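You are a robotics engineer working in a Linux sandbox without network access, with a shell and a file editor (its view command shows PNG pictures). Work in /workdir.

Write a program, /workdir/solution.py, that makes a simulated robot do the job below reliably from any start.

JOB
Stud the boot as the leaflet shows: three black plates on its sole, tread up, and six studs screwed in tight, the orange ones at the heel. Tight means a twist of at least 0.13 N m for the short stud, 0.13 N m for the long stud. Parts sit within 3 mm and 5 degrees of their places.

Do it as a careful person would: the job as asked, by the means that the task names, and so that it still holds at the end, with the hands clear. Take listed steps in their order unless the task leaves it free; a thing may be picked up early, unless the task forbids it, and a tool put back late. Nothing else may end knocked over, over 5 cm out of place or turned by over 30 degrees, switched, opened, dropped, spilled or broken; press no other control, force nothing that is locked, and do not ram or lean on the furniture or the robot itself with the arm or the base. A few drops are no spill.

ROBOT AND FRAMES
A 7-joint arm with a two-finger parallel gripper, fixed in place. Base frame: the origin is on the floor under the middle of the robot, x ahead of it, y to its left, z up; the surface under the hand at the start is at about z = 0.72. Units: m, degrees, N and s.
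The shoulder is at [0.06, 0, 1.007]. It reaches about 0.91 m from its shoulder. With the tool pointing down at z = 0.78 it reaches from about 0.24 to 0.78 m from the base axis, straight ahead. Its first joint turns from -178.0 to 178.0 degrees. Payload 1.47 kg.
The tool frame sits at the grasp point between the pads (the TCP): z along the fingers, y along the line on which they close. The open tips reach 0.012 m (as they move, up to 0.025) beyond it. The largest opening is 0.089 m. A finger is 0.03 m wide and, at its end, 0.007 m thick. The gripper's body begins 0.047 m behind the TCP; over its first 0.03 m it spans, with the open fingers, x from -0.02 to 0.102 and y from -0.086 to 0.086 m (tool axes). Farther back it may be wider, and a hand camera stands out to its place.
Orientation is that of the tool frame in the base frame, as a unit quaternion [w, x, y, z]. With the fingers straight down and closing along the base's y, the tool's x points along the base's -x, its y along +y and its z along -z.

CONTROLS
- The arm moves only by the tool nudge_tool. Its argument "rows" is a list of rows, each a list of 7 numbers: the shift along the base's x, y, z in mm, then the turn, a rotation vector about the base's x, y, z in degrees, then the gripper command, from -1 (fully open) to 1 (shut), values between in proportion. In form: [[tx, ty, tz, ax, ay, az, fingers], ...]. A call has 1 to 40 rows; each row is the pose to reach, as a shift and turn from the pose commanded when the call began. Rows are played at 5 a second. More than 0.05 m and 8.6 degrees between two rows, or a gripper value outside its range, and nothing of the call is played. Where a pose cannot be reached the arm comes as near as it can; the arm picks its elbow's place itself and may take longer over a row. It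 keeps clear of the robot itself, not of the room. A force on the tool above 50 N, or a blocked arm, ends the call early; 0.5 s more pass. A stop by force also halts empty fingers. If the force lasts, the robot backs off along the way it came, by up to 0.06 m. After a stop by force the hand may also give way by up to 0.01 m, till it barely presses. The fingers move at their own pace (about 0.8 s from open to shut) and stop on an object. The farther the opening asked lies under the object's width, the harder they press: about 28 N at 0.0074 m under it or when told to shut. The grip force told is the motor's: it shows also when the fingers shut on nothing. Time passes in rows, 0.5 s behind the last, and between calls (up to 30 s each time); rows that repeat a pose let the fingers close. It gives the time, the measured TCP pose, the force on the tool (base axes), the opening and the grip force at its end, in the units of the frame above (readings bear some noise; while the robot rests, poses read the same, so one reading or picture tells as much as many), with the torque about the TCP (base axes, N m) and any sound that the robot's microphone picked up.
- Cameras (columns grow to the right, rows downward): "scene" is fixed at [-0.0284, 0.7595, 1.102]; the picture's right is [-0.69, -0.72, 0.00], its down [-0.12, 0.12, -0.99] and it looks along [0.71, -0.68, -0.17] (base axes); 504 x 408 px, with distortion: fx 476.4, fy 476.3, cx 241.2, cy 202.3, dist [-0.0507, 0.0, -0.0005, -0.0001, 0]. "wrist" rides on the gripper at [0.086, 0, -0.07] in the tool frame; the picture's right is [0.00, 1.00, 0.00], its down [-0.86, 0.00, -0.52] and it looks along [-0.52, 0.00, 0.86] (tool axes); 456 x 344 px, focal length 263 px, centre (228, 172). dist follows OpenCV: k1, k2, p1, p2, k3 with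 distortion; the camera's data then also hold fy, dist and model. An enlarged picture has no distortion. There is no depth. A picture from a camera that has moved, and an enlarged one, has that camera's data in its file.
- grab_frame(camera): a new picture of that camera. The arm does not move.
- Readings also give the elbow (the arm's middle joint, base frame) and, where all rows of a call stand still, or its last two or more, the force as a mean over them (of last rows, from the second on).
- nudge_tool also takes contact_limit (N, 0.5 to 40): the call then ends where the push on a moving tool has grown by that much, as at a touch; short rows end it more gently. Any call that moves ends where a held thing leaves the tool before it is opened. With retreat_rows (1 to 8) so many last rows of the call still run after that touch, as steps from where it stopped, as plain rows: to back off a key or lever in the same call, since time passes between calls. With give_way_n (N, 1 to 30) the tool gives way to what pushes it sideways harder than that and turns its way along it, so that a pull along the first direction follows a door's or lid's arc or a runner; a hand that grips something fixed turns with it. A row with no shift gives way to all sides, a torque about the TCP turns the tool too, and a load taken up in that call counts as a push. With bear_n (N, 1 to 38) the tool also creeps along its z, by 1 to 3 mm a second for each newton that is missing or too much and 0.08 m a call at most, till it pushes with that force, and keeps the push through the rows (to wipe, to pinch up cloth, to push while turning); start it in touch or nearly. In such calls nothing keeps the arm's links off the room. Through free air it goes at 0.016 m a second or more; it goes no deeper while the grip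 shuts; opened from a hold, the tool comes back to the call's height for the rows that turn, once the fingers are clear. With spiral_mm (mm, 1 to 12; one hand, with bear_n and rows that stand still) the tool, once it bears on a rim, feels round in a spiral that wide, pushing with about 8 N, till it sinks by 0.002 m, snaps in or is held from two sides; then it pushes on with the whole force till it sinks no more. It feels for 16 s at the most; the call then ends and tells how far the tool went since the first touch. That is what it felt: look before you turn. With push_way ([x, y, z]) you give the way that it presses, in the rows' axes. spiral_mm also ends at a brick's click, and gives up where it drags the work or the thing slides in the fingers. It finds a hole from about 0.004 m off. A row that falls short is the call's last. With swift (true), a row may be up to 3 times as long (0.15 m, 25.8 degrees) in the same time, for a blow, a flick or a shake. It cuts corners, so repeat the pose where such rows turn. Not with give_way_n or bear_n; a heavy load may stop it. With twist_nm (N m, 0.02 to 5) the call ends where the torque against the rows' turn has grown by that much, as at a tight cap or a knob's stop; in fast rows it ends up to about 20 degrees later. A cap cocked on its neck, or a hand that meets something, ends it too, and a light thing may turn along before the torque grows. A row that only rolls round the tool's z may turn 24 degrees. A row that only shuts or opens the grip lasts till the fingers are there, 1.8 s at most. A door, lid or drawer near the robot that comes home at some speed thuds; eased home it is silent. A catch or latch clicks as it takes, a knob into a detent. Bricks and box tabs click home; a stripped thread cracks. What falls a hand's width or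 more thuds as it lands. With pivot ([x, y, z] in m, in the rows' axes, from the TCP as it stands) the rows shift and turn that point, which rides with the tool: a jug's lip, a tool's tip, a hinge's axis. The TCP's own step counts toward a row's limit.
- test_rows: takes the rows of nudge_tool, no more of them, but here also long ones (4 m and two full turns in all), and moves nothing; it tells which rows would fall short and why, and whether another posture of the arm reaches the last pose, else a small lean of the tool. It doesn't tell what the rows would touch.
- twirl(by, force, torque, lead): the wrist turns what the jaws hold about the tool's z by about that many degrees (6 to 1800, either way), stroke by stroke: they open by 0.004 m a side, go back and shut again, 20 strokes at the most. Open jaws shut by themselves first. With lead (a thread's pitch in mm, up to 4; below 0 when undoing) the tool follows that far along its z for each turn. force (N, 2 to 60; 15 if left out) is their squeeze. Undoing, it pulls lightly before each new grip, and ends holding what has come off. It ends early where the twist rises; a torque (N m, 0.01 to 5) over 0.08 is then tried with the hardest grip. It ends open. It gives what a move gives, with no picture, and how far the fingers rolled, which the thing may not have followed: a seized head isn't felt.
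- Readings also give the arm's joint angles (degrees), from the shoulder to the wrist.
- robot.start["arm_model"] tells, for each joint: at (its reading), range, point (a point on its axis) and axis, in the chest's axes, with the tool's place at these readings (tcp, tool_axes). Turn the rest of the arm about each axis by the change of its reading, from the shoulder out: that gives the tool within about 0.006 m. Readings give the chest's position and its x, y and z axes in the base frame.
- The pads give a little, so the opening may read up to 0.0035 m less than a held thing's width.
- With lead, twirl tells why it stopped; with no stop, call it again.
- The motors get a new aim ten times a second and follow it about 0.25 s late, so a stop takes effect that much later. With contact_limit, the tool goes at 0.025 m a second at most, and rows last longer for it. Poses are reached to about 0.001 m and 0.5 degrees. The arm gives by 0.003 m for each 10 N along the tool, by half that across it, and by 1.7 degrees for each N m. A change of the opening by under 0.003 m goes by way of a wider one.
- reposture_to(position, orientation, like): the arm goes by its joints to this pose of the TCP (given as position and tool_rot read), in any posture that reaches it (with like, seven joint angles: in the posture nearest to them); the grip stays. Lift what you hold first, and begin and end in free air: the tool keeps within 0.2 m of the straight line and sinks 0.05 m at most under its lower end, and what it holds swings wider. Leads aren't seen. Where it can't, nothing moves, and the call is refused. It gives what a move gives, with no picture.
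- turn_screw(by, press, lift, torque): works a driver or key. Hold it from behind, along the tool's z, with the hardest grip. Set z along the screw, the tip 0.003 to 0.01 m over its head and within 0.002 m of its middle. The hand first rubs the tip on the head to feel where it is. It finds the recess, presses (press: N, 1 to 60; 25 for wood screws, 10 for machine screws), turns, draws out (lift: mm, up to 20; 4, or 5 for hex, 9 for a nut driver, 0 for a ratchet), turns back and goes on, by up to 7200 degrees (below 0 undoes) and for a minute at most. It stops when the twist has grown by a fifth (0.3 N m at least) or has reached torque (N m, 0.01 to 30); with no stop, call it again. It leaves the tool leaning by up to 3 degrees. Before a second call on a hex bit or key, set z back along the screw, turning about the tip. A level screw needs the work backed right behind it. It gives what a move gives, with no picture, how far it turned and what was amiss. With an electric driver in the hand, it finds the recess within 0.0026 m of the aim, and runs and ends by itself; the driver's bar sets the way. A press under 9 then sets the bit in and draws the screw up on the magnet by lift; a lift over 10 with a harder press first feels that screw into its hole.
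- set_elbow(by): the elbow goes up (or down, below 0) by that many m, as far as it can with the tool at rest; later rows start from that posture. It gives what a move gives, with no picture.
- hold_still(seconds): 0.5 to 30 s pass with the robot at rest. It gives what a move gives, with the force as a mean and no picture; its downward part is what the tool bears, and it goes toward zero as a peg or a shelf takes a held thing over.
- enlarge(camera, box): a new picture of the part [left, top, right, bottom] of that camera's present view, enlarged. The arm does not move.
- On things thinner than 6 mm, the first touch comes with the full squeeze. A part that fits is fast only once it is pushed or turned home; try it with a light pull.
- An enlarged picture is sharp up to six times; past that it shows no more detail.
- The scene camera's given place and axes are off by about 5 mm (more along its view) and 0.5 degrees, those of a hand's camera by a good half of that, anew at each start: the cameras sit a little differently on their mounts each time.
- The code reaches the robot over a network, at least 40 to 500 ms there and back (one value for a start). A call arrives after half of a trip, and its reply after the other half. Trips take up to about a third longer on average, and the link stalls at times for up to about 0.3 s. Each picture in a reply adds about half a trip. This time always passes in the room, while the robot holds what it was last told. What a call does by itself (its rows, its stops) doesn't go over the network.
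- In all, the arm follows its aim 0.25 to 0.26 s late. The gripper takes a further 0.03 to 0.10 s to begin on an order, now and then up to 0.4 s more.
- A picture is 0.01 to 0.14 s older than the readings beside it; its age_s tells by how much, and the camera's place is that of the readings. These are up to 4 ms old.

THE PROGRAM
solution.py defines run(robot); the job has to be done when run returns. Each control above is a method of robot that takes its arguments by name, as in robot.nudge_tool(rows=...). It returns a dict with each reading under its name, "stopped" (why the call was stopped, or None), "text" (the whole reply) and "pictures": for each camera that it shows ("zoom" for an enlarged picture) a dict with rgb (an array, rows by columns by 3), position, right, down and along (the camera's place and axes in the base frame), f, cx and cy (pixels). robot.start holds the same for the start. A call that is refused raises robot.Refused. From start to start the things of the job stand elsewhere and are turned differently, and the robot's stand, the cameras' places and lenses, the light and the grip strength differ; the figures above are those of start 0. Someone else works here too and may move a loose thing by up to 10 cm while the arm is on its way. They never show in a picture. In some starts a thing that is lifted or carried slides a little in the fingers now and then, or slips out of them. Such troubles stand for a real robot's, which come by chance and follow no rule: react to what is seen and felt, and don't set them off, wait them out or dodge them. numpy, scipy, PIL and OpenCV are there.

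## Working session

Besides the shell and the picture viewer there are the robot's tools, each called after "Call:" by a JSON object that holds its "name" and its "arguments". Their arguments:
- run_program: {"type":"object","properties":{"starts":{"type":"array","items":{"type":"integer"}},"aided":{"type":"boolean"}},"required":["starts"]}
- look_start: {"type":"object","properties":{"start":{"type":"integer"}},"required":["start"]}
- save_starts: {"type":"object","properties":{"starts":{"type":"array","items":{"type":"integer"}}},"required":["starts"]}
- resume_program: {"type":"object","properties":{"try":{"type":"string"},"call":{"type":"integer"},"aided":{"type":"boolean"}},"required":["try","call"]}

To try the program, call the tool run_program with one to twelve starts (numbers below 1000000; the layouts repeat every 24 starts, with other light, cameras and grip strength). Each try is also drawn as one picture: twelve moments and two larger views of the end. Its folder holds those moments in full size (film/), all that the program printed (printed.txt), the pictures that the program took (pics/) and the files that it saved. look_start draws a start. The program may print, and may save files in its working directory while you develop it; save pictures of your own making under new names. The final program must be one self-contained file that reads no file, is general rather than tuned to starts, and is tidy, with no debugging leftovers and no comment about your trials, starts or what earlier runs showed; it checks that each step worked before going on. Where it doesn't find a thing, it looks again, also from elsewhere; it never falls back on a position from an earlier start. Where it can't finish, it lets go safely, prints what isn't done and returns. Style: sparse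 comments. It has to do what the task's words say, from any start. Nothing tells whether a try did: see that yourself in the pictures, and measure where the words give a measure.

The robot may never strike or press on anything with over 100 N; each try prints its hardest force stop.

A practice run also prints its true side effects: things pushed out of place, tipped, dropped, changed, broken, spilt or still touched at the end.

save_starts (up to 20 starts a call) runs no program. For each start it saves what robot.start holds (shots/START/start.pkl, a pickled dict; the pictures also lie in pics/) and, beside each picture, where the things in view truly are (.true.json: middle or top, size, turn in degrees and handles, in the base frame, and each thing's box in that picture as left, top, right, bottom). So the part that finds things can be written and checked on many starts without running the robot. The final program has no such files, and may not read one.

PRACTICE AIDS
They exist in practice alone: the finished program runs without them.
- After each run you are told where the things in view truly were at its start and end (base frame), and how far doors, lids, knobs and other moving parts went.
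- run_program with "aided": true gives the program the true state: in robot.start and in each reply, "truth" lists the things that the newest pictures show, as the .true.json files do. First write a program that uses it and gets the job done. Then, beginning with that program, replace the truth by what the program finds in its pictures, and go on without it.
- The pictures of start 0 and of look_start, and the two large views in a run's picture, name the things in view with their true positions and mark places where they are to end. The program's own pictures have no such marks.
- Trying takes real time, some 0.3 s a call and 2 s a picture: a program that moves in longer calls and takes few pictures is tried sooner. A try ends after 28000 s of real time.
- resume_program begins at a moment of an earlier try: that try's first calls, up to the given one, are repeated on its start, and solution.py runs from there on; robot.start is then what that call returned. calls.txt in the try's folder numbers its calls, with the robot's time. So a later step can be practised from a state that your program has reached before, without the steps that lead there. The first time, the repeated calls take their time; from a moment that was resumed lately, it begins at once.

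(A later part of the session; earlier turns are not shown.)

```bash
cd /workdir; cat src/d_fit.py src/e_station.py src/f_plan.py
```

```text
EDGE_COST = 0.3


def doubled(normals):
    return np.stack([normals[..., 0] ** 2 - normals[..., 1] ** 2, 2 * normals[..., 0] * normals[..., 1]], -1)


def agreement(view, shape, pose):
    """How much of the model's outline (mm) lies on edges, net of a cost for all of it; and the share that does."""
    _, pixels, normals, lengths = shape.outline(view, pose)
    lengths = lengths * view.shows(pixels) / MM
    across = pixels[:, None] + normals[:, None] * np.array([-1, 0, 1])[:, None] * 0.0002 * view.scale(pose.p)
    match = (view.sample(view.edges(), across) * doubled(normals)[:, None]).sum(-1).max(1)
    return lengths @ (match - EDGE_COST), lengths @ match / max(lengths.sum(), 40)


class Sweep:
    """Scores a model at every shift on a level, from the edges of one picture."""

    BINS = 12

    def __init__(self, view, middle, within, size, step):
        self.view, self.middle, self.step, self.reach = view, middle, step, round(within / step)
        _, points, shows = view.plan(middle, within + size, step)
        field = cv2.GaussianBlur(view.edges(), (0, 0), max(0.5, 0.5 * step * view.scale(middle)))
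        field = view.sample(field, view.pixel(points))
        a = np.arange(self.BINS) * 2 * np.pi / self.BINS
        maps = [cv2.dilate(field @ np.float32([c, s]), np.ones((2, 2))) for c, s in zip(np.cos(a), np.sin(a))]
        maps = (np.array(maps) - EDGE_COST / 2) * shows
        self.count = len(shows)
        self.windows = np.lib.stride_tricks.sliding_window_view(maps, (2 * self.reach + 1,) * 2, (1, 2))

    def scores(self, shape, pose):
        _, pixels, normals, lengths = shape.outline(self.view, pose)
        cells = (self.view.on_level(pixels, self.middle[2]) - self.middle)[:, :2] / self.step
        cells = np.round(cells + 0.5).astype(int) + self.count // 2 - self.reach
        keep = ((cells >= 0) & (cells < self.windows.shape[1])).all(1)
        bins = np.round(np.arctan2(normals[:, 1], normals[:, 0]) / np.pi * self.BINS).astype(int) % self.BINS
        return np.tensordot(lengths[keep].astype(np.float32), self.windows[(bins[keep], *cells[keep].T)], 1)

    def best(self, shape, poses):
        found = []
        for pose in poses:
            scores = self.scores(shape, pose)
            cell = np.unravel_index(scores.argmax(), scores.shape)
            found.append((scores.max(), pose.shifted(np.append(np.subtract(cell, self.reach) * self.step, 0))))
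        return sorted(found, key=lambda f: -f[0])


def refine(view, shape, pose, axes, slack):
    """Draws the model onto the picture's edges. `slack` is the doubt in mm and degrees along and about `axes`."""
    start, x, scale = pose, np.zeros(6), view.scale(pose.p)
    for reach in (1.5, 1.0, 0.7, 0.5, 0.4):
        points, pixels, normals, lengths = shape.outline(view, pose)
        offsets = np.linspace(-1, 1, 25) * max(reach * MM * scale, 1.5)
        across = pixels[:, None] + normals[:, None] * offsets[:, None]
        match = (view.sample(view.edges(), across) * doubled(normals)[:, None]).sum(-1).clip(0)
        pull = match ** 4 * np.exp(-2 * np.linspace(-1, 1, 25) ** 2) + 1e-12
        error = pull @ offsets / pull.sum(1) / scale / MM
        weight = match.max(1) ** 2 * lengths / MM * view.shows(pixels) / (1 + (3 * error / reach) ** 2) / 0.6 ** 2
        world, middle = pose @ points, pose @ shape.middle
        moves = [a * MM + 0 * world for a in axes.T] + [np.radians(np.cross(a, world - middle)) for a in axes.T]
        J = np.stack([((view.pixel(world + m) - pixels) * normals).sum(1) for m in moves], 1) / scale / MM
        prior = 1 / np.square(slack)
        x += np.linalg.solve(J.T * weight @ J + np.diag(prior), J.T @ (weight * error) - prior * x)
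        pose = start.turned(axes @ x[3:], start @ shape.middle).shifted(axes @ x[:3] * MM)
    return pose


def find_in_hand(view, shape, expected, downs):
    """The pose of a held part, or None. It may have slid between the pads in one of the directions `downs`."""
    stud, middle, side = isinstance(shape, Stud), expected @ shape.middle, view.tool.R[:, 1]
    across = unit(np.cross(side, middle - view.camera.p))
    axes = np.stack([across, side, np.cross(across, side)], 1)
    rolled = [expected.turned(expected.R[:, 2] * roll) for roll in ((0, -30, -15, 15) if stud else (0,))]
    depth, spin = (0.05, 5) if stud else (2, 1)

    def score(pose):
        return agreement(view, shape, pose)[0]

    def best_of(tips, shifts, tip_slack):
        starts = [start.turned(side * tip, middle).shifted(across * shift * MM)
                  for start in rolled for tip in tips for shift in shifts]
        slack = [3, 0.3, depth, 0.7, tip_slack, spin]
        fit = max((refine(view, shape, start, axes, slack) for start in sorted(starts, key=score)[-3:]), key=score)
        return fit if stud else refine(view, shape, fit, axes, slack)

    square, tipped = best_of([0], np.arange(-6, 6.1, 0.5), 1.5), best_of(range(-24, 25, 8), range(-10, 11), 6)
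    pose = tipped if score(tipped) > 1.15 * score(square) + 3 else square
    if agreement(view, shape, pose)[1] < 0.5:
        return None
    if stud:
        # A stud is too small to show its distance: a clear shift is a slide downward, a slight one is sideways.
        seen = (pose @ shape.middle - middle) @ across
        way = max((down - side * (down @ side) for down in downs), key=lambda down: seen * down @ across)
        if abs(seen) < 0.0007 or np.sign(seen) * way @ across < 0.3:
            way = view.tool.R[:, 0]
        pose = pose.shifted(seen * (way / (way @ across) - across))
    return pose
NEAREST = 0.24


@dataclass(eq=False)
class Sighting:
    shape: Shape
    pose: Pose
    eye: np.ndarray = None

    @property
    def middle(self):
        return self.pose @ self.shape.middle

    @property
    def tilt(self):
        return angle(self.pose.R[:, 2], Z)

    def overlaps(self, other):
        return (self.shape in STUDS) == (other.shape in STUDS) and np.linalg.norm(self.middle - other.middle) < 0.012


def box_distance(points, boxes):
    """Signed distance from each point to each box."""
    beyond = np.abs(points[..., None, :] - boxes.mean(1)) - np.diff(boxes, axis=1)[:, 0] / 2
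    return np.linalg.norm(beyond.clip(0), axis=-1) + beyond.max(-1).clip(max=0)


class Station:
    """What stands on the table, as boxes in the boot's frame."""

    BOOT = np.array([((-0.052, -0.11, 0.025), (0.052, 0.142, SOLE)),
                     ((-0.042, -0.128, 0.115), (0.038, -0.11, SOLE)),
                     ((-0.03, -0.141, 0.125), (0.026, -0.128, SOLE)),
                     ((-0.059, 0.04, 0.025), (0.059, 0.066, SOLE + 0.002))])
    RINGS = SOCKETS[:, None] + np.array([(-0.006, -0.006, SOLE - RING), (0.006, 0.006, 0)])
    LAST = np.array([((-0.06, -0.126, 0), (0.06, 0.13, 0.025))])
    RISERS = np.array([((x - 0.013, y - 0.025, 0), (x + 0.013, y + 0.025, RISER))
                       for x, y in ((-0.075, 0.24), (0.005, 0.2445), (0.085, 0.238))])
    LEAFLET = np.array([((0.15 + 0.4 * z, 0.02, z), (0.4, 0.56, z + 0.04)) for z in np.arange(0, 0.27, 0.04)])
    ROOM = np.array([((-0.4, -1.2, 0), (0.5, -0.465, 0.065)),
                     ((0.34, -1.2, 0), (0.6, 0.6, 1.2)),
                     ((0.17, -1.2, 0.6), (0.6, 0.6, 1.2))])

    def __init__(self, boot):
        self.boot, self.parts = boot, []
        self.block = boot @ Pose(BLOCK.place + MAT * Z, np.eye(3))

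    def box_of(self, shape, pose):
        points = (self.boot.inv() @ pose) @ shape.hull
        return np.array([points.min(0), points.max(0)])

    def floors(self):
        return np.array([((-0.42, -1.2, -0.1), (0.5, 0.6, 0)), ((*-BOARD, 0), (*BOARD, MAT)),
                         self.box_of(BLOCK, self.block), *self.LAST, *self.RISERS])

    def obstacles(self, but=None):
        parts = [self.box_of(part.shape, part.pose) for part in self.parts if part is not but]
        fixed = self.floors(), self.BOOT, self.RINGS, self.LEAFLET, self.ROOM
        return np.concatenate([*fixed, np.reshape(parts, (-1, 2, 3))])

    def holes(self):
        return self.block @ np.c_[BLOCK.holes, np.full(6, BLOCK.top)]

    def seat(self, plate):
        return self.boot @ Pose(plate.place + SOLE * Z, np.eye(3))

    def level(self, height):
        return self.boot.p[2] + height

    def bears(self, shape, pose, level):
        """Whether a part with this pose would rest on that level, and not in something or in the air."""
        points = (self.boot.inv() @ pose) @ shape.hull
        if level > self.level(SOLE - 0.01):
            return box_distance(points.mean(0) * [1, 1, 0] + SOLE * Z, self.BOOT).min() < MM
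        if isinstance(shape, Stud) and abs(level - self.level(BLOCK_TOP - SHANK)) < MM:
            return pose.R[2, 2] > 0.95 and np.linalg.norm(self.holes() - pose.p, axis=1).min() < 0.003
        gap = box_distance(points, self.floors()).min()
        return -0.002 < gap < (0.001 if isinstance(shape, Stud) else RISER - MAT + MM)

    def levels(self, shape, near):
        if near[2] > self.level(SOLE - 0.05):
            return self.level(np.array([SOLE, PLATE_TOP]))
        return self.level(np.array([0, MAT, BLOCK_TOP, BLOCK_TOP - SHANK if isinstance(shape, Stud) else RISER]))


def orange_share(view, shape, pose):
    body = shape.hull[shape.hull[:, 2] > 0] * [0.6, 0.6, 0.9]
    pixels = view.pixel(pose @ body)
    red, green, _ = view.sample(view.rgb, pixels).T
    shown = view.shows(pixels)
    return ((red > 1.55 * green + 5) & shown).sum() / max(shown.sum(), 1)


def plain_side_shows(view, plate, pose):
    """Whether the face on top in this pose is in view and lacks the tread's ribs, which lie 8 mm apart."""
    rgb, _, shows = view.plan(pose @ (plate.top * Z), (0.007, 0.015), MM / 4, pose.R)
    light = np.log(rgb.mean(2) + 10)
    detail = cv2.GaussianBlur(light, (0, 0), 1) - cv2.GaussianBlur(light, (0, 0), 5)
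    a, b = (half.mean(0) for half in np.array_split(detail, 2))
    ribs = np.sqrt(max((a[32:] * b[:-32] + b[32:] * a[:-32]).mean() / 2, 0))
    return shows.all() and angle(view.camera.p - pose.p, pose.R[:, 2]) < 65 and ribs < 0.006


def match_resting(view, station, shapes, sweep, earlier, propped):
    """The part that fits the picture best, lying freely or propped on something: score, share and sighting."""
    near, guesses, best = sweep.middle, [], (0, 0, None)
    for shape in shapes:
        for group in shape.rests(propped):
            for score, pose in sweep.best(shape, [Pose(near - R @ shape.middle, R) for R in group])[:2]:
                if not isinstance(shape, Stud) or shape.orange == (orange_share(view, shape, pose) > 0.4):
                    guesses.append((score, shape, pose))
    for _, shape, guess in sorted(guesses, key=lambda g: -g[0])[:6 if propped else 4]:
        for level in station.levels(shape, near):
            pose = guess
            for tilt_slack in (6, 6, 2) if propped else (0.5,):
                height = (shape.resting(near, pose.R, level) @ shape.middle)[2]
                pose = shape.resting(view.on_level(view.pixel(pose @ shape.middle), height), pose.R, level)
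                pose = refine(view, shape, pose, np.eye(3), [2, 2, 0.1, tilt_slack, tilt_slack, 6])
            score, share = agreement(view, shape, pose)
            plain = share > (0.6 if propped else 0.55) and score > (30 if shape in STUDS else 100)
            if not plain or not station.bears(shape, pose, level):
                continue
            if earlier is not None and earlier.eye is not None:
                off_ray = np.cross(pose @ shape.middle - earlier.eye, unit(earlier.middle - earlier.eye))
                score -= 3 * min(np.linalg.norm(off_ray) / MM, 6)
            if score > best[0]:
                best = score, share, Sighting(shape, pose, view.camera.p)
    return best


def identify(view, station, shapes, near, within, earlier=None):
    """The part that rests near a point, or None. An earlier sighting helps to tell on which level."""
    size = max(np.linalg.norm(shape.hull - shape.middle, axis=1).max() for shape in shapes)
    sweep = Sweep(view, near, within, 1.3 * size, 0.0005 if size < 0.02 else 0.001)
    score, share, seen = match_resting(view, station, shapes, sweep, earlier, False)
    if share < (0.7 if shapes[0] in STUDS else 0.8):
        better, _, propped = match_resting(view, station, shapes, sweep, earlier, True)
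        if better > 1.15 * score + 4:
            seen = propped
    if seen and seen.shape in PLATES:
        sides = seen.pose, seen.pose.turned(180 * seen.pose.R[:, 1], seen.middle)
        facing, away = sorted(sides, key=lambda pose: angle(view.camera.p - pose.p, pose.R[:, 2]))
        seen.pose = away if plain_side_shows(view, seen.shape, facing) else facing
    return seen


def peaks(strength, points, apart, least):
    tops = np.argwhere((strength >= cv2.dilate(strength, np.ones((apart, apart)))) & (strength > least))
    return [points[i, j] for i, j in sorted(tops, key=lambda top: -strength[tuple(top)])]


def open_ground(view, station, height):
    """A plan of the table in the boot's axes, and where nothing hides it."""
    view.hide(station.boot, station.BOOT + [[-0.004], [0.004]])
    rgb, points, shows = view.plan(view.on_level(view.centre, station.level(height)), 0.34, 0.002, station.boot.R)
    beyond = np.concatenate([station.LEAFLET[:1], station.ROOM[:2]])
    local = station.boot.inv() @ points
    return rgb, points, shows & (box_distance(local, beyond).min(-1) > 0) & (points[..., 0] > NEAREST)


def stud_spots(view, station):
    """Places that differ from their surroundings on all four sides."""
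    rgb, points, shows = open_ground(view, station, MAT + 0.008)
    image = np.log(rgb + 25)
    differences = []
    for axis in (0, 1):
        around = median_filter(image, size=np.roll([11, 1, 1], axis))
        differences += [np.linalg.norm(image - np.roll(around, shift, axis), axis=2) for shift in (-13, 13)]
    odd = np.minimum(np.min(differences, 0), 0.5) * cv2.erode(shows.astype(np.uint8), np.ones((3, 3)))
    return peaks(cv2.GaussianBlur(odd.astype(np.float32), (0, 0), 2.5) * shows, points, 9, 0.1)


def plate_spots(view, station):
    """Places as wide as a plate that are darker than what lies round them."""
    rgb, points, shows = open_ground(view, station, RISER + 0.004)
    shows &= box_distance(station.boot.inv() @ points, station.LAST)[..., 0] > 0.004
    light = np.log(rgb.max(2) + 10)
    around = cv2.morphologyEx(light, cv2.MORPH_CLOSE, cv2.getStructuringElement(cv2.MORPH_ELLIPSE, (29, 29)))
    return peaks(cv2.GaussianBlur((around - light).clip(max=1) * shows, (0, 0), 7) * shows, points, 21, 0.12)
class Chain:
    """The arm's kinematics, for one posture or a stack of them."""

    def __init__(self, start):
        model, chest = start["arm_model"], Pose(np.array(start["chest position"]), np.transpose(start["chest axes"]))
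        self.at, self.limits = np.array(model["at"]), np.array(model["range"])
        self.points, self.axes = chest @ model["point"], unit(model["axis"]) @ chest.R.T
        self.tool = chest @ Pose(np.array(model["tcp"]), np.transpose(model["tool_axes"]))
        self.cross = np.cross(np.eye(3), self.axes[:, None])

    def forward(self, q):
        """The tool's pose, and a point on each joint's axis with its direction."""
        a = np.radians(q - self.at)[..., None, None]
        turns = np.eye(3) + np.sin(a) * self.cross + (1 - np.cos(a)) * (self.cross @ self.cross)
        link, points, axes = Pose(np.zeros(3), np.eye(3)), [], []
        for Q, point, axis in zip(np.moveaxis(turns, -3, 0), self.points, self.axes):
            link = link @ Pose(point - Q @ point, Q)
            points.append(link @ point)
            axes.append(link.R @ axis)
        return link @ self.tool, np.stack(points, -2), np.stack(axes, -2)

    def converge(self, q, goal, steps, moving=1.0):
        """Damped least squares toward the goal; returns the posture and whether it got there."""
        for _ in range(steps):
            tool, points, axes = self.forward(q)
            error = np.concatenate([goal.p - tool.p, 0.3 * np.radians(turn_of(goal.R @ tool.inv().R))], -1)
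            JT = np.concatenate([np.cross(axes, tool.p[..., None, :] - points), 0.3 * axes], -1) * np.c_[moving]
            gram = np.swapaxes(JT, -1, -2) @ JT + 1e-4 * np.eye(6)
            dq = np.degrees(JT @ np.linalg.solve(gram, error[..., None]))[..., 0]
            q = q + dq / np.maximum(1, np.abs(dq).max(-1, keepdims=True) / 20)
        return q, np.abs(error).max(-1) < 0.0005

    def postures(self, goals):
        """For each goal the easiest posture with the elbow up, and its strain."""
        wrists = goals @ (-0.25 * Z)
        best, least = np.zeros((len(wrists), 7)), np.full(len(wrists), np.inf)
        for roll, bend in ((0, 80), (80, 60), (-80, 60), (0, -40)):
            q = np.tile([0.0, 10, 0, 90, roll, bend, 0], (len(wrists), 1))
            q[:, 0] = bearing(wrists - self.points[0])
            q[:, 6] = bearing((self.forward(q)[0].inv().R @ goals.R)[..., 0])
            q, there = self.converge(q, goals, 20, [1, 1, 0, 1, 1, 1, 1])
            q = wrap(q)
            strain = np.where(there, self.strain(q), np.inf)
            best[strain < least] = q[strain < least]
            least = np.minimum(strain, least)
        return best, least

    def strain(self, q):
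        """Grows near a straight elbow, a straight wrist or a joint's end; infinite where the arm shouldn't be."""
        spare = np.minimum(q - self.limits[:, 0], self.limits[:, 1] - q).min(-1)
        room = np.stack([q[..., 3] - 34, np.abs(q[..., 5]) - 14, 140 - q[..., 5], 152 - q[..., 3], spare - 4], -1)
        strain = np.square((1 - room / 18).clip(0)).sum(-1) + 0.3 * (q[..., 5] < 0) + np.abs(q[..., 4]) / 300
        return np.where(room.min(-1) > 0, strain, np.inf)


def separation(frames, boxes, obstacles):
    """For each frame, how far its boxes at least stay from the obstacles."""
    own = np.swapaxes(frames.R, 1, 2)
    fixed = np.broadcast_to(np.eye(3), own.shape)
    axes = np.concatenate([fixed, own, unit(np.cross(fixed[:, :, None], own[:, None]).reshape(-1, 9, 3))], 1)
    axes, local = axes.astype(np.float32), (axes @ frames.R).astype(np.float32)
    middles, halves = (np.float32(v.T) for v in (obstacles.mean(1), np.diff(obstacles, axis=1)[:, 0] / 2))
    offset, reach = axes @ middles - axes @ np.float32(frames.p[..., None]), np.abs(axes) @ halves
    least = np.full(len(axes), np.inf)
    for low, high in np.float32(boxes):
        gaps = np.abs(offset - local @ (high + low)[:, None] / 2) - reach - np.abs(local) @ (high - low)[:, None] / 2
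        least = np.minimum(least, gaps.max(1).min(1))
    return least


@dataclass(eq=False)
class Approach:
    """A way in to a pose: the posture to start from, and the poses from there to the goal."""

    posture: np.ndarray
    standoff: Pose
    above: Pose
    goal: Pose

    def shifted(self, by):
        return Approach(self.posture, *(pose.shifted(by) for pose in (self.standoff, self.above, self.goal)))


class Planner:
    EXITS = ((0, 8, 0), (-6, 6, 0), (6, 6, 0), (0, 14, -14), (0, 18, 0), (-10, 18, -8), (10, 18, -8), (0, 32, -14))

    def __init__(self, chain, station):
        self.chain, self.station, self.failed = chain, station, []

    def clearance(self, q, tools, boxes, obstacles):
        to_boot, points = self.station.boot.inv(), self.chain.forward(q)[1]
        forearm = points[:, 5, None] + np.linspace(0, 0.8, 6)[:, None] * (points[:, 3] - points[:, 5])[:, None]
        arm = box_distance(to_boot @ forearm, obstacles).min((1, 2)) - 0.06
        return np.minimum(arm, separation(to_boot @ tools, boxes, obstacles))

    def ranked(self, tools, costs, boxes, obstacles, margin, now, most=150):
        """The reachable ones of these poses, best first, as (index, posture, cost)."""
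        for pose in self.failed:
            alike = (np.linalg.norm(tools.p - pose.p, axis=1) < 0.015) & ((tools.R * pose.R).sum((1, 2)) > 2.9)
            costs = costs + 3 * alike
        order = np.argsort(costs)[:np.isfinite(costs).sum()]
        if len(order):
            order = order[separation(self.station.boot.inv() @ tools[order], boxes, obstacles) > margin][:most]
        if not len(order):
            return []
        q, strain = self.chain.postures(tools[order])
        far = np.abs(q - now).max(1)
        total = costs[order] + 2 * strain + far / 400 + np.clip(far / 3 - 1.5, 0, 1)
        total[self.clearance(q, tools[order], boxes, obstacles) <= margin] = np.inf
        return [(order[k], q[k], total[k]) for k in np.argsort(total) if np.isfinite(total[k])]

    def approach(self, goal, posture, boxes, obstacles, distance):
        """A clear, straight way down to the goal from free air, or None."""
        above, best = goal.shifted(0.012 * Z), (0.009, None)
        away = unit((goal.p - self.station.boot.p) * [1, 1, 0])
        for way in (Z, -goal.R[:, 2], Z + 0.5 * away, Z - 0.5 * heading(bearing(goal.p))):
            path = above.shifted(np.linspace(0, distance - 0.012, 6)[:, None] * unit(way))
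            q, postures = posture, []
            for k in range(6):
                q, there = self.chain.converge(q, path[k], 4)
                postures.append(q)
            if there and np.isfinite(self.chain.strain(np.array(postures))).all():
                room = self.clearance(np.array(postures), path, boxes, obstacles)
                if room.min() > 0.0005 and room[-1] > best[0] + 0.001:
                    best = room[-1], Approach(q, path[-1], above, goal)
                if best[0] > 0.015:
                    break
        return best[1]

    def route(self, start, end, boxes):
        """Postures to pass through so that the arm clears everything on its way, or None."""
        obstacles = self.station.obstacles()

        def room(q):
            return self.clearance(q, self.chain.forward(q)[0], boxes, obstacles)

        def clear(a, b):
            q = np.linspace(a, b, 3 + int(np.abs(b - a) @ [2, 2, 1, 1.5, 0.7, 0.7, 0.3] / 2))
            p = self.chain.forward(q)[0].p
            stray = np.linalg.norm(p - np.linspace(p[0], p[-1], len(p)), axis=1).max()
            gaps = room(q)
            from_ends = np.minimum(*(np.linalg.norm(p - p[k], axis=1) * 0.15 + gaps[k] - 0.003 for k in (0, -1)))
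            return (stray < 0.17 and p[:, 2].min() > p[[0, -1], 2].min() - 0.04
                    and (gaps > np.minimum(from_ends, 0.02)).all())

        def exits(q):
            near = q + np.array([[swing, -rise, 0, -fold, 0, 0, 0] for swing, rise, fold in self.EXITS])
            return [stop for stop, gap in zip(near, room(near)) if gap > 0.025 and clear(q, stop)]

        def length(legs):
            return np.linalg.norm(np.diff(self.chain.forward(np.array(legs))[0].p, axis=0), axis=1).sum() + 0.1 * len(legs)

        if clear(start, end):
            return [end]
        out, back = exits(start), exits(end)
        middles = [(start + end) / 2 - [0, rise, 0, 0, 0, 0, 0] for rise in (10, 20, 35, 50)]
        options = [[stop] for stop in out + back + middles] + [[a, b] for a in out for b in back]
        options += [[a, middle, b] for a in out[:3] for middle in middles[1:] for b in back[:3]]
        for legs in sorted(([start, *stops, end] for stops in options), key=length):
            if all(map(clear, legs, legs[1:])):
                return legs[1:]
        return None
```

```bash
cd /workdir; cat src/g_grips.py src/h_arm.py
```

```text
OPEN_GROUND = np.array([[-0.21, y, 0] for y in np.arange(-0.32, 0.33, 0.08)])
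SHOVE = 0.04


def pad_places(shape):
    """Where pads can press: closing directions, middle, width, half size of the patch, and a rating."""
    if shape in PLATES:
        return (([Y], shape.middle, 2 * shape.half[1], (0.011, 0.003), 1.0),
                ([X], shape.middle, 2 * shape.half[0], (0.011, 0.003), 0.7))
    return ((heading([0, 60, 120]), HEX_HEIGHT / 2 * Z, 2 * HEX_FLAT, (0.004, 0.0036), 1.0),
            (heading([30, 90, 150]), HEX_HEIGHT / 2 * Z, 2.31 * HEX_FLAT, (0, 0.0036), 0.7),
            ([Z], shape.middle, shape.top + SHANK, (0, 0.001), 0.45))


def grips_for(part):
    """Yields sets of grips from above: width, the part's poses in the tool frame, their hold, their direction."""
    up, stud = part.pose.R[2], part.shape in STUDS
    for closings, middle, width, patch, rating in pad_places(part.shape):
        axes, patches = [], []
        for closing in closings:
            upright = X if closing[2] else Z
            spread = np.array([a * patch[0] * np.cross(closing, upright) + b * patch[1] * upright
                               for a, b in itertools.product(np.linspace(-1, 1, 5), repeat=2)])
            for z in turn(np.outer(np.arange(0, 360, 5), closing)) @ -upright:
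                if z @ up < -0.55 and abs(closing @ up) < 0.45:
                    axes += [[np.cross(y, z), y, z] for y in (closing, -closing)]
                    patches += [spread, spread]
        if not axes or width > FULL_OPEN - 0.005:
            continue
        places = np.array([[x * MM, 0, tip_reach(width) - depth * MM]
                           for x in range(-14, 15, 2) for depth in np.arange(-3.5, 8)])
        direction, place = np.indices((len(axes), len(places))).reshape(2, -1)
        x, _, z = np.moveaxis(places[place, None] + (patches @ np.swapaxes(axes, 1, 2))[direction], -1, 0)
        hold = np.minimum((0.015 - np.abs(x)) / 0.002, np.sqrt((tip_reach(width) - z).clip(0) / 0.004))
        hold = hold.clip(0, 1).mean(1) ** (1 if stud else 0.5)
        direction, place, hold = (v[hold > 0.35] for v in (direction, place, hold))
        R = np.array(axes)[direction]
        yield width, Pose(places[place] - R @ middle, R), rating * hold.clip(max=0.8), direction


def slant(grip):
    """The angle between the part's z and the way back up the fingers, positive toward the camera."""
    return np.degrees(np.arctan2(grip.R[..., 0, 2], -grip.R[..., 2, 2]))


def lowest(points, lean):
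    """The height of the lowest of these tool-frame points when the hand leans so."""
    a = np.radians(lean)[..., None]
    return (points[..., 0] * np.sin(a) - points[..., 2] * np.cos(a)).min(-1)


def finger_height(width, lean):
    return lowest(corners(hand_boxes(width)[0]), lean)


def ready_to_screw(grip, slack=0.0):
    """Whether a stud sits square in the middle of the fingertips, gripped across its flats."""
    proud = grip.p[..., 2] - tip_reach(2 * HEX_FLAT)
    return ((np.abs(grip.p[..., 0]) < 0.0003 + slack * MM) & (np.abs(slant(grip)) < 0.5 + 2 * slack)
            & (proud > (0.7 - slack) * MM) & (proud < (2.3 + 3.2 * slack) * MM)
            & (np.abs(wrap(6 * bearing(grip.R[..., 1, :]))) < 6 + 60 * slack))


def into_hole(grip, width, steepest=74, least=0.0018):
    """Standing a stud in a hole: the hand's lean, the height of the stud's origin over the rim, and a cost."""
    lean = np.clip(slant(grip), -35, steepest)
    left = np.radians(np.abs(slant(grip) - lean))
    height = np.maximum(HEX_FLAT * np.sin(left) + 0.0002,
                        lowest(grip.p[..., None, :], lean) - finger_height(width, lean) + 0.0008)
    depth = SHANK * np.cos(left) - height
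    possible = (depth > least) & (np.abs(grip.R[..., 1, 2]) < 0.1)
    return lean, height, np.where(possible, (SHANK - depth) / 0.003 + np.abs(lean) / 150, np.inf)


def onto_ground(shape, grip, width, share=1.0):
    """Laying a part down: the hand's lean, the TCP's height over the ground, and a cost.

    A plate held tread down is stood on its end, leaning so that it falls tread up.
    """
    rest, limits = shape.lying * np.sign(slant(grip)), (-40, 55) if shape in STUDS else (-45, 70)
    lean = np.where(np.abs(grip.R[..., 1, 2]) > 0.9, 0.0, np.clip(slant(grip) - rest, *np.multiply(share, limits)))
    left = np.abs(np.degrees(np.arccos(lowest(grip.R[..., None, :, 2], lean).clip(-1, 1))) - shape.lying)
    part = lowest(grip.p[..., None, :] + shape.hull[::3] @ grip.inv().R, lean)
    height = -np.minimum(part - 0.0003, finger_height(width, lean) - 0.001)
    return lean, height, (height + part) / 0.003 + left / 15 + np.abs(lean) / 60


def short_of_sole(grip, width):
    """How far a plate is still above the sole when the fingertips can go no lower."""
    tips = np.concatenate([corners(box) for box in hand_boxes(width, 0.003)[:2]])
    return (0.0008 - ((tips - grip.p[..., None, :]) * grip.R[..., None, :, 2]).sum(-1).min(-1)).clip(0)


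def outlook(shape, grips, width):
    """The cost of what has to follow each grip."""
    if shape in STUDS:
        direct = np.minimum(np.where(ready_to_screw(grips), 0, np.inf), 5 + into_hole(grips, width)[2])
    else:
        short = short_of_sole(grips, width)
        direct = np.where(short < 0.003, np.abs(grips.p[:, 0]) / 0.03 + np.abs(short - 0.0022) / 0.003, np.inf)
    return np.minimum(direct, 10 + onto_ground(shape, grips, width)[2])


@dataclass(eq=False)
class Grasp:
    """How to take a part: its pose in the tool frame, its width, the fingers' play and the way in."""

    shape: Shape
    grip: Pose
    width: float
    play: float = 0.0
    way: Approach = None
    cost: float = 0.0
    setbacks: int = 0

    def boxes(self):
        """The hand with the part in it."""
        points = self.grip @ self.shape.hull
        return np.concatenate([hand_boxes(self.width), [[points.min(0), points.max(0)]]])


def plan_grasp(planner, part, now):
    """The best way to take a part, or None."""
    options, sets = [], list(grips_for(part))
    for play, doubt, penalty in ((0.0045, 0.0015, 0), (0.002, 0, 2.5)):
        obstacles = planner.station.obstacles(but=part) + doubt * np.array([[-1, -1, 0], [1, 1, 0]])
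        close = obstacles[box_distance(planner.station.boot.inv() @ part.middle, obstacles) < 0.07]
        for width, grips, hold, direction in sets:
            tools, boxes = part.pose @ grips.inv(), hand_boxes(width, min(play, (FULL_OPEN - width) / 2))
            costs = outlook(part.shape, grips, width) + penalty + 5 * (0.8 - hold) + 4 * (1 + tools.R[:, 2, 2])
            costs[separation(planner.station.boot.inv() @ tools, boxes[:2], close) < 0.0009] = np.inf
            order = np.argsort(costs)
            best = order[np.unique(direction[order], return_index=True)[1]]
            options += [(cost, Grasp(part.shape, grips[best[k]], width, play, None, cost), q, boxes, obstacles)
                        for k, q, cost in planner.ranked(tools[best], costs[best], boxes, obstacles, 0.0008, now)]
    fallback = None
    for _, grasp, q, boxes, obstacles in sorted(options, key=lambda option: option[0])[:40]:
        grasp.way = planner.approach(part.pose @ grasp.grip.inv(), q, boxes, obstacles, 0.05)
        if grasp.way:
            if part.shape in STUDS or plan_seat(planner, grasp, q, part):
                return grasp
            fallback = fallback or grasp
    return fallback


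def plan_release(planner, grasp, tools, costs, now, but=None, distance=0.04):
    """The best way in to one of these poses, with room to open the fingers there."""
    boxes, obstacles = hand_boxes(grasp.width, min(0.003, (FULL_OPEN - grasp.width) / 2)), planner.station.obstacles(but)
    for k, q, _ in planner.ranked(tools, costs, boxes, obstacles, 0.0002, now)[:12]:
        way = planner.approach(tools[k], q, boxes, obstacles, distance)
        if way:
            return way
    return None


def plan_seat(planner, grasp, now, but=None):
    short = short_of_sole(grasp.grip, grasp.width)
    if short > 0.005 or abs(grasp.grip.R[1, 2]) > 0.07:
        return None
    seat = planner.station.seat(grasp.shape).shifted(short * Z)
    tools = stacked([twin @ grasp.grip.inv() for twin in grasp.shape.twins(seat)])
    return plan_release(planner, grasp, tools, np.zeros(len(tools.p)), now, but)


def plan_socket(planner, grasp, now, ring):
    if not ready_to_screw(grasp.grip, 1.0):
        return None
    R = hand(bearing(ring) + np.array([0, -30, 30, -60, 60]))
    tools = Pose(ring + (PLATE_TOP - RING + SHANK) * Z - R @ grasp.grip.p, R)
    return plan_release(planner, grasp, tools, np.arange(5.0), now, distance=0.03)


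def free_room(station, spots):
    """How far each spot lies from the nearest loose part."""
    return np.min([np.linalg.norm(spots - part.middle, axis=-1) for part in station.parts] + [1 + 0 * spots[..., 0]], 0)


def plan_hole(planner, grasp, now):
    """A way to stand a stud in a free hole of the block."""
    if grasp.shape not in STUDS:
        return None
    hole, yaw = np.indices((len(HOLES), 24)).reshape(2, -1)
    holes = planner.station.holes()[hole]
    costs = 10 * np.hypot(*holes.T[:2]) + np.where(free_room(planner.station, holes) > 0.027, 0, np.inf)
    for steepest in (74, 70, 66):
        lean, height, cost = into_hole(grasp.grip, grasp.width, steepest, 0.0014)
        if np.isfinite(cost):
            R = hand(15.0 * yaw, lean)
            axis = R @ grasp.grip.R[:, 2]
            origins = holes + axis * ((height / axis[:, 2] + SHANK) / 2)[:, None] * [1, 1, 0] + height * Z
            way = plan_release(planner, grasp, Pose(origins - R @ grasp.grip.p, R), costs, now)
            if way:
                return way
    return None


def plan_ground(planner, grasp, now):
    """A way to lay a part down in the open, on the robot's side of the boot."""
    station, here = planner.station, planner.chain.forward(now)[0].p
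    spot, yaw = np.indices((len(OPEN_GROUND), 24)).reshape(2, -1)
    spots = station.boot @ OPEN_GROUND[spot]
    costs = 5 * np.linalg.norm(spots - here, axis=1) + np.where(free_room(station, spots) > 0.075, 0, np.inf)
    for share in (1, 0.85, 0.5):
        lean, height, _ = onto_ground(grasp.shape, grasp.grip, grasp.width, share)
        R = hand(15.0 * yaw, lean)
        tools = Pose(spots - (R @ (grasp.grip @ grasp.shape.middle)) * [1, 1, 0] + height * Z, R)
        inward = -(R @ grasp.grip.R[:, 2] * unit(spots * [1, 1, 0])).sum(1)
        way = plan_release(planner, grasp, tools, costs + inward, now)
        if way:
            return way
    return None


def push_cost(station, part, push):
    """How hemmed in a part is after a push; infinite if it would meet something or fall."""
    obstacles, points = station.obstacles(but=part), station.boot.inv() @ (part.pose @ part.shape.hull[::4])
    floor, push = points[:, 2].min(), push @ station.boot.R
    walls = obstacles[obstacles[:, 1, 2] > floor + 0.003]
    gaps = [box_distance(points + share * push + 0.002 * Z, walls).min() for share in (0, 0.25, 0.5, 1)]
    end = points.mean(0) + push
    if min(gaps) < min(gaps[0], 0) - MM or (floor > SOLE / 2 and box_distance(end - 0.03 * Z, station.BOOT).min() > -0.01):
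        return np.inf
    to_tall = box_distance(end + 0.08 * Z, walls).min()
    return -60 * min(gaps[-1], 0.025) - 60 * min(to_tall, 0.12) + 25 * box_distance(end, np.array([OPEN_GROUND[[0, -1]]]))[0]


def plan_shove(planner, part, now):
    """Ways in and out for pushing a part toward the open with the shut fingers, or None."""
    boxes, obstacles, points = hand_boxes(0), planner.station.obstacles(but=part), part.pose @ part.shape.hull - part.middle
    yaw, lean = np.array(list(itertools.product(range(0, 360, 15), (0, 15, 30, 45))), float).T
    R = hand(yaw, lean)
    finger = np.array(list(itertools.product(np.linspace(-16, 16, 9), (-7, 7), range(0, -30, -4)))) * MM
    finger = (finger + tip_reach(0) * Z) @ np.swapaxes(R, 1, 2)
    lowest = finger[..., 2].min(1, keepdims=True)
    tip = np.average(finger, 1, (finger[..., 2] < lowest + 0.002)[..., None] + 0 * finger) * [1, 1, 0] + lowest * Z
    finger, options = finger - tip[:, None], []
    for course in heading(np.arange(0, 360, 15)):
        in_line = points[np.abs(points @ np.cross(Z, course)) < 0.012]
        back = (in_line @ course).min()
        edge = in_line[in_line @ course < back + 0.005, 2]
        cost = push_cost(planner.station, part, SHOVE * course)
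        for share in (0.4, 0.6, 0.8):
            height = edge.min() + share * np.ptp(edge)
            front = np.where(finger[..., 2] < edge.max() - height, finger @ course, -np.inf).max(1)
            starts = part.middle + np.outer(back - 0.004 - front, course) + height * Z - tip
            options.append((starts, R, starts + (SHOVE + 0.004) * course, cost + 3 * share + 40 * front + lean / 60))
    starts, R, ends, costs = map(np.concatenate, zip(*options))
    for place in (ends, (starts + ends) / 2):
        costs[separation(planner.station.boot.inv() @ Pose(place, R), boxes, obstacles) < 0.0008] = np.inf
    for k, q, _ in planner.ranked(Pose(starts, R), costs, boxes, obstacles, 0.0008, now, 600)[:30]:
        out, there = planner.chain.converge(q, Pose(ends[k], R[k]), 8)
        ways = [planner.approach(Pose(p[k], R[k]), posture, boxes, obstacles, 0.05) for p, posture in ((starts, q), (ends, out))]
        if there and all(ways):
            return ways
    return None
class Arm:
    """The robot's controls. Rows are relative to the commanded pose, so that pose is kept as `aim`."""

    def __init__(self, robot):
        self.robot, self.opening = robot, FULL_OPEN
        self.read(robot.start)
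        self.aim, picture = self.tool, robot.start["pictures"]["wrist"]
        u, _, v = np.linalg.svd(np.stack([picture[k] for k in ("right", "down", "along")], 1))
        self.eye = self.tool.inv() @ Pose(np.array(picture["position"]), u @ v)
        self.wide = View(picture, self.tool, self.width, self.eye)

    def read(self, reply):
        self.tool = Pose(np.array(reply["position"]), Rotation.from_quat(np.roll(reply["tool_rot"], -1)).as_matrix())
        self.q, self.width = np.array(reply["joint angles"]), reply["gripper_width"]
        self.twist, self.stopped = reply["moment"][2], reply["stopped"] or ""
        note(self, reply)  # DEV

    def play(self, rows, **options):
        fingers = 1 - 2 * float(self.opening) / FULL_OPEN
        self.read(self.robot.nudge_tool(rows=[[*map(float, row), fingers] for row in rows], **options))

    def move(self, goal, step=0.015, rest=2, **limits):
        """Goes straight to a pose; returns whether it got there unhindered."""
        row = np.r_[(goal.p - self.aim.p) / MM, turn_of(goal.R @ self.aim.R.T)]
        distance, degrees = self.aim.gap(goal)
        count = int(np.clip(np.ceil(max(distance / step, degrees / 6)), 1, 36))
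        self.play([row * min(k / count, 1) for k in range(1, count + rest + 1)], **limits)
        there = not self.stopped and self.tool.gap(goal)[0] < 0.005
        self.aim = goal if there else self.tool
        return there

    def shift(self, by, **options):
        return self.move(self.aim.shifted(by), **options)

    def settle(self, goal, **limits):
        """Goes to a pose and works off the error that friction in the joints leaves."""
        there = self.move(goal, **limits)
        for _ in range(3):
            distance, degrees = self.tool.gap(goal)
            if not there or (distance < 0.0006 and degrees < 0.5):
                break
            there = self.move(self.aim.turned(0.6 * turn_of(goal.R @ self.tool.R.T))
                              .shifted(0.6 * (goal.p - self.tool.p)), rest=1, **limits)
        log("   settle", ((self.tool.p - goal.p) / MM).round(1), round(self.tool.gap(goal)[1], 2))  # DEV
        return there

    def feel_round(self, push):
        """Bears down and feels in a spiral for the way in."""
        self.play(np.zeros((3, 6)), bear_n=push, spiral_mm=2.5, push_way=[0, 0, -1])
        self.aim = self.tool

    def grip(self, opening):
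        self.opening = min(opening, FULL_OPEN)
        self.move(self.aim)

    def reposture(self, pose, like):
        """Goes by the joints; returns whether the robot found a way."""
        quaternion = np.roll(Rotation.from_matrix(pose.R).as_quat(), 1)
        try:
            self.read(self.robot.reposture_to(position=pose.p.tolist(), orientation=quaternion.tolist(),
                                              like=like.tolist()))
        except self.robot.Refused:
            log("   REFUSED", self.q.round(), like.round())  # DEV
            self.stopped = ""
            return False
        self.aim = self.tool if self.stopped else pose
        if np.abs(self.q - like).max() > 10: log("   posture off", like.round(), self.q)  # DEV
        return not self.stopped

    def twirl(self, **options):
        """Turns what the fingers hold; returns how far they rolled."""
        reply = self.robot.twirl(**options)
        self.read(reply)
        log("   twirl", options["by"], [self.reply.get(k) for k in ("fingers rolled", "strokes", "position", "moment", "gripper_width")])  # DEV
        self.aim, self.opening = self.tool, self.width
        return reply["fingers rolled"]

    def look(self, point=None, radius=0.0):
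        """A picture of everything, or an enlarged one of what lies round a point."""
        if point is None:
            picture = self.robot.grab_frame(camera="wrist")["pictures"]["wrist"]
        else:
            wide = self.wide
            wide.camera = self.tool @ self.eye
            size = wide.size * np.clip(2 * radius * wide.scale(point) / wide.size[1], 1 / 6, 1)
            corner = np.clip(wide.pixel(point) - size / 2, 0, wide.size - size)
            box = np.r_[corner, corner + size].round().astype(int).tolist()
            picture = self.robot.enlarge(camera="wrist", box=box)["pictures"]["zoom"]
        view = View(picture, self.tool, self.width, self.eye)
        dump(view, picture, self)  # DEV
        return view

    def viewing(self, point, R, distance, slope=(0.0, -0.16)):
        """Tool poses with axes R from which the camera sees a point at this distance and slope off its axis."""
        return Pose(point - R @ (self.eye @ (distance * unit([*slope, 1]))), R)
```

```bash
cd /workdir; cat -n src/i_job.py | sed -n 1,260p
```

```text
     1	STEPS = (*PLATES, *range(len(SOCKETS)))
     2	PITCH, DOWN = 1.0, 0.0015
     3	TIGHT, SNUG, AMPLE = 0.13, 0.2, 0.26
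     4	VANTAGES = np.array([(-0.02, -0.28, MAT), (-0.16, -0.26, MAT), (-0.02, 0.26, MAT), (-0.2, 0, MAT),
     5	                     (0.14, -0.05, MAT), (-0.2, 0.28, MAT), (0.1, -0.33, MAT), (0, 0, SOLE)])
     6	# Views of the sockets: yaw, lean, distance, and the slope at which the camera sees them.
     7	SOCKET_VIEWS = ((0, 25, 0.19, (0, -0.16)), (0, 31, 0.26, (0.3, -0.3)), (0, 31, 0.26, (-0.3, -0.3)),
     8	                (0, 0, 0.18, (0, -0.16)), (95, 0, 0.2, (0, -0.25)), (45, 15, 0.2, (0, -0.25)),
     9	                (-45, 15, 0.2, (0, -0.25)), (-95, 0, 0.2, (0, -0.25)))
    10	
    11	
    12	class Job:
    13	    def __init__(self, robot):
    14	        self.arm, self.chain, self.refused = Arm(robot), Chain(robot.start), robot.Refused
    15	        self.station = self.planner = self.held = self.way = self.down = None
    16	        self.calibrated, self.doubted = False, set()
    17	        self.fitted, self.twists, self.lost_at = {}, {}, {}
    18	
    19	    # Getting about
    20	
    21	    def boxes(self):
    22	        return self.held.boxes() if self.held else hand_boxes(self.arm.width)
    23	
    24	    def swing_to(self, posture, pose=None, splits=2):
    25	        """Goes to a posture by the joints, in shorter legs where the robot finds no way."""
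    26	        there = self.arm.reposture(pose or self.chain.forward(posture)[0], posture)
    27	        self.check_hold()
    28	        if there or self.arm.stopped or not splits:
    29	            return there
    30	        halfway = (self.arm.q + posture) / 2
    31	        return self.swing_to(halfway, None, splits - 1) and self.swing_to(posture, pose, splits - 1)
    32	
    33	    def travel(self, posture, pose):
    34	        """Goes through free air to a pose; where there is no way, it first draws farther back."""
    35	        arm = self.arm
    36	        self.back_out()
    37	        for _ in range(3):
    38	            stops = self.planner.route(arm.q, posture, self.boxes())
    39	            if stops and all(map(self.swing_to, stops[:-1])) and self.swing_to(posture, pose):
    40	                arm.move(pose, rest=1)
    41	                return
    42	            away = self.planner.approach(arm.tool, arm.q, self.boxes(), self.station.obstacles(), 0.07)
    43	            log("   no way", arm.q.round(), posture.round(), bool(stops), bool(away))  # DEV
    44	            arm.move(away.standoff if away else arm.aim.shifted(0.03 * Z), contact_limit=8)
    45	        raise Failed("there is no clear way")
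    46	
    47	    def travel_to(self, way):
    48	        self.planner.failed.append(way.goal)
    49	        self.travel(way.posture, way.standoff)
    50	        self.planner.failed.pop()
    51	
    52	    def back_out(self):
    53	        """Leaves a work pose the way the hand came."""
    54	        way, self.way = self.way, None
    55	        if way:
    56	            self.arm.shift(max(way.above.p[2] - self.arm.tool.p[2], 0.004) * Z, step=0.006, rest=0)
    57	            self.arm.move(way.standoff)
    58	
    59	    def come_near(self, way):
    60	        self.way = way
    61	        if self.arm.aim.gap(way.standoff)[0] > 0.002:
    62	            self.arm.move(way.standoff, rest=0)
    63	        return self.arm.move(way.above, rest=0, contact_limit=8)
    64	
    65	    def go_in(self, way, short):
    66	        """Comes to rest `short` above the goal."""
    67	        near = way.goal.shifted(short * Z)
    68	        if self.come_near(way):
    69	            self.arm.settle(near, step=0.004, contact_limit=5)
    70	        self.check_hold()
    71	        if self.arm.tool.gap(near)[0] > 0.0025:
    72	            self.planner.failed.append(way.goal)
    73	            raise Failed("the hand met something on its way in")
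    74	
    75	    def stands_at(self, way):
    76	        distance, degrees = self.arm.tool.gap(way.standoff)
    77	        return distance < 0.025 and degrees < 12
    78	
    79	    def view_from(self, tools, costs):
    80	        """Goes to the best of these poses that can be reached; returns whether there is one."""
    81	        options = self.planner.ranked(tools, costs, self.boxes(), self.station.obstacles(), 0.015, self.arm.q)
    82	        for k, posture, _ in options[:2]:
    83	            with contextlib.suppress(Failed):
    84	                self.travel(posture, tools[k])
    85	                return True
    86	        return False
    87	
    88	    def look_down_at(self, point, distance):
    89	        yaw, lean = np.array(list(itertools.product((0, -25, 25), (31, 40, 50, 60))), float).T
    90	        tools = self.arm.viewing(point, hand(bearing(point) / 2 + yaw, lean), distance)
    91	        return self.view_from(tools, np.abs(yaw) / 20 + lean / 8)
    92	
    93	    # Finding things
    94	
    95	    def set_station(self, boot):
    96	        self.station = Station(boot)
    97	        self.planner = Planner(self.chain, self.station)
    98	
    99	    def find_station(self):
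   100	        for x, y, z in ((0.4, 0.08, 1.2), (0.36, -0.1, 1.24), (0.36, 0.26, 1.24), (0.28, 0.08, 1.28)):
   101	            pose = Pose(np.array([[x, y, z]]), hand(np.zeros(1), 40))
   102	            self.arm.reposture(pose[0], self.chain.postures(pose)[0][0])
   103	            self.arm.move(self.arm.aim, rest=1)
   104	            board, whole = find_board(self.arm.look())
   105	            if whole:
   106	                break
   107	        else:
   108	            raise Failed("the board was not found")
   109	        self.set_station(board if board.R[0, 0] > 0 else board.turned(180 * Z))
   110	        middle, boot = board.p + RING * Z, None
   111	        for distance in (0.28, 0.22, 0.34):
   112	            if not boot and self.look_down_at(middle, distance):
   113	                boot = find_boot(self.arm.look(middle, 0.11), self.station.boot)
   114	        if not boot:
   115	            raise Failed("the boot's sockets were not found")
   116	        self.set_station(boot)
   117	        middle, views = (boot @ SOCKETS).mean(0), []
   118	        for yaw, lean, distance, slope in SOCKET_VIEWS:
   119	            if self.view_from(self.arm.viewing(middle, hand([yaw], lean), distance, slope), np.zeros(1)):
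   120	                views.append(self.arm.look(middle, 0.115 if abs(yaw) > 30 else 0.09))
   121	        self.arm.eye, boot = calibrate(views, self.arm.eye, boot)
   122	        log("boot", boot.p.round(4), bearing(boot.R[:, 0]).round(2), len(views))  # DEV
   123	        self.set_station(boot)
   124	        self.measure_block()
   125	        self.calibrated = True
   126	
   127	    def measure_block(self):
   128	        block = self.station.block
   129	        if self.look_down_at(block.p, 0.22):
   130	            view = self.arm.look(block.p, 0.1)
   131	            pose = refine(view, BLOCK, block, np.eye(3), [2, 2, 0.1, 0.1, 0.1, 1])
   132	            log("block", ((pose.p - block.p) / MM).round(1), np.round(agreement(view, BLOCK, pose), 2))  # DEV
   133	            if agreement(view, BLOCK, pose)[1] > 0.6:
   134	                self.station.block = pose
   135	
   136	    def loose(self, *shapes):
   137	        return [part for part in self.station.parts if part.shape in shapes and part not in self.fitted.values()]
   138	
   139	    def forget(self, parts):
   140	        self.station.parts = [part for part in self.station.parts if part not in parts]
   141	
   142	    def inspect(self, shapes, near, within, earlier=None):
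   143	        """Looks closely at a place and notes the loose part that rests there."""
   144	        radius = within + (0.02 if shapes[0] in STUDS else 0.05)
   145	        seen = identify(self.arm.look(near, radius), self.station, shapes, near, within, earlier)
   146	        log("  inspect", rel(self, near), seen and (seen.shape.name, round(seen.tilt), rel(self, seen.middle), round(bearing(seen.pose.R[:, 0]))))  # DEV
   147	        self.forget([earlier])
   148	        if not seen or any(map(seen.overlaps, self.fitted.values())):
   149	            return None
   150	        self.forget(list(filter(seen.overlaps, self.station.parts)))
   151	        self.station.parts.append(seen)
   152	        return seen
   153	
   154	    def all_known(self, kind):
   155	        return sum(part.shape in kind for part in self.station.parts) >= len(SOCKETS if kind is STUDS else PLATES)
   156	
   157	    def scan_table(self, kind, place):
   158	        spots, size = (stud_spots, 0.018) if kind is STUDS else (plate_spots, 0.025)
   159	        if self.look_down_at(place, 0.38):
   160	            for spot in spots(self.arm.look(), self.station)[:12]:
   161	                if not self.all_known(kind) and all(np.linalg.norm(spot - p.middle) > size for p in self.loose(*kind)):
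   162	                    self.inspect(kind, spot, size)
   163	
   164	    def scan_sole(self, shape, place):
   165	        if self.look_down_at(place, 0.25):
   166	            for x, y in itertools.product((-0.025, 0.025), np.arange(-0.125, 0.13, 0.05)):
   167	                if not self.loose(shape):
   168	                    self.inspect([shape], self.station.boot @ np.array([x, y, PLATE_TOP + 0.005]), 0.028)
   169	
   170	    def search(self, shape):
   171	        """Looks from one place after another until a loose part of this shape is known."""
   172	        kind, places = STUDS if shape in STUDS else PLATES, self.station.boot @ VANTAGES
   173	        likely = self.lost_at.pop(shape, places[0 if kind is STUDS else 2])
   174	        self.back_out()
   175	        self.arm.grip(FULL_OPEN)
   176	        self.forget(self.loose(*kind))
   177	        for visit, k in enumerate(np.argsort(np.linalg.norm((places - likely) * [1, 1, 2], axis=1))):
   178	            if VANTAGES[k, 2] == SOLE:
   179	                self.scan_sole(shape, places[k])
   180	            else:
   181	                self.scan_table(kind, places[k])
   182	            if self.loose(shape) and (visit or self.all_known(kind)):
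   183	                return
   184	        raise Failed(f"no {shape.name} was found", 4)
   185	
   186	    # Taking and carrying
   187	
   188	    def check_hold(self):
   189	        if self.held and self.arm.width < self.held.width - 0.006:
   190	            shape, self.held = self.held.shape, None
   191	            self.lost_at[shape] = self.arm.tool.p
   192	            raise Failed(f"the {shape.name} slipped out")
   193	
   194	    def take(self, shape):
   195	        """Picks up a part of this shape."""
   196	        part, fresh = None, False
   197	        for _ in range(6):
   198	            if not self.loose(shape):
   199	                self.search(shape)
   200	            plans = [(plan_grasp(self.planner, p, self.arm.q), p) for p in ([part] if part else self.loose(shape))]
   201	            plans = [plan for plan in plans if plan[0]]
   202	            if not plans:
   203	                self.forget(self.loose(shape))
   204	                raise Failed(f"no {shape.name} can be gripped", 3)
   205	            grasp, part = min(plans, key=lambda plan: plan[0].cost)
   206	            log(f" grasp {shape.name} t{part.tilt:.0f}", rel(self, part.middle), f"cost {grasp.cost:.1f} w{grasp.width / MM:.0f} play {grasp.play / MM} slant {slant(grasp.grip):.0f} lean {angle(grasp.way.goal.R[:, 2], -Z):.0f} z {(grasp.grip.p[2] - tip_reach(grasp.width)) / MM:.1f}", grasp.way.posture.round())  # DEV
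   207	            if fresh and self.stands_at(grasp.way):
   208	                return self.close_on(part, grasp)
   209	            self.back_out()
   210	            self.arm.grip(grasp.width + 2 * grasp.play)
   211	            self.travel_to(grasp.way)
   212	            self.lost_at[shape] = part.middle
   213	            part, fresh = self.inspect([shape], part.middle, 0.012, part), True
   214	        raise Failed(f"the {shape.name} could not be lined up", 3)
   215	
   216	    def close_on(self, part, grasp):
   217	        arm = self.arm
   218	        if abs(arm.opening - min(grasp.width + 2 * grasp.play, FULL_OPEN)) > MM:
   219	            arm.grip(grasp.width + 2 * grasp.play)
   220	        self.forget([part])
   221	        self.go_in(grasp.way, 0.002)
   222	        arm.shift(-0.002 * Z, contact_limit=5)
   223	        grasp.grip = grasp.grip.shifted((arm.tool.inv() @ part.pose.p - grasp.grip.p) * [1, 0, 1])
   224	        arm.grip(0)
   225	        log("   at grasp", ((arm.tool.p - grasp.way.goal.p) / MM).round(1), "width", arm.width)  # DEV
   226	        if abs(arm.width - grasp.width) > 0.004:
   227	            arm.grip(grasp.width + 2 * grasp.play)
   228	            raise Failed(f"the fingers did not close on the {part.shape.name}")
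   229	        self.held, self.down = grasp, -arm.tool.R[2]
   230	        self.back_out()
   231	        self.see_grip()
   232	
   233	    def see_grip(self):
   234	        """Sees how the part now sits in the fingers."""
   235	        self.check_hold()
   236	        held, tool = self.held, self.arm.tool
   237	        expected = tool @ held.grip
   238	        view = self.arm.look(expected @ held.shape.middle, 0.022 if held.shape in STUDS else 0.05)
   239	        pose = find_in_hand(view, held.shape, expected, (-Z, tool.R @ self.down))
   240	        log("  in hand", pose and (((tool.inv() @ pose).p - held.grip.p) / MM).round(1), pose and turn_of((tool.inv() @ pose).R @ held.grip.R.T).round(1), pose and np.round(agreement(view, held.shape, pose), 2), self.arm.width)  # DEV
   241	        self.down = -tool.R[2]
   242	        if pose:
   243	            held.grip = tool.inv() @ pose
   244	        else:
   245	            held.setbacks += 1
   246	
   247	    def carry(self, *aims):
   248	        """Puts the part in the first place that suits its grip; failing the aims, where it can be taken anew.
   249	
   250	        An aim is a planner for the way, what to do at its end, and how many setbacks rule it out.
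   251	        """
   252	        held = self.held
   253	        for plan, action, most in (*aims, (plan_hole, self.stand_in_hole, 4), (plan_ground, self.lay_down, np.inf)):
   254	            for tries in range(5):
   255	                way = held.setbacks < most and plan(self.planner, held, self.arm.q)
   256	                if not way:
   257	                    break
   258	                log(" carry", action.__name__, rel(self, way.goal.p), round(angle(way.goal.R[:, 2], -Z)), way.posture.round())  # DEV
   259	                if tries and self.stands_at(way):
   260	                    return action(way)
```

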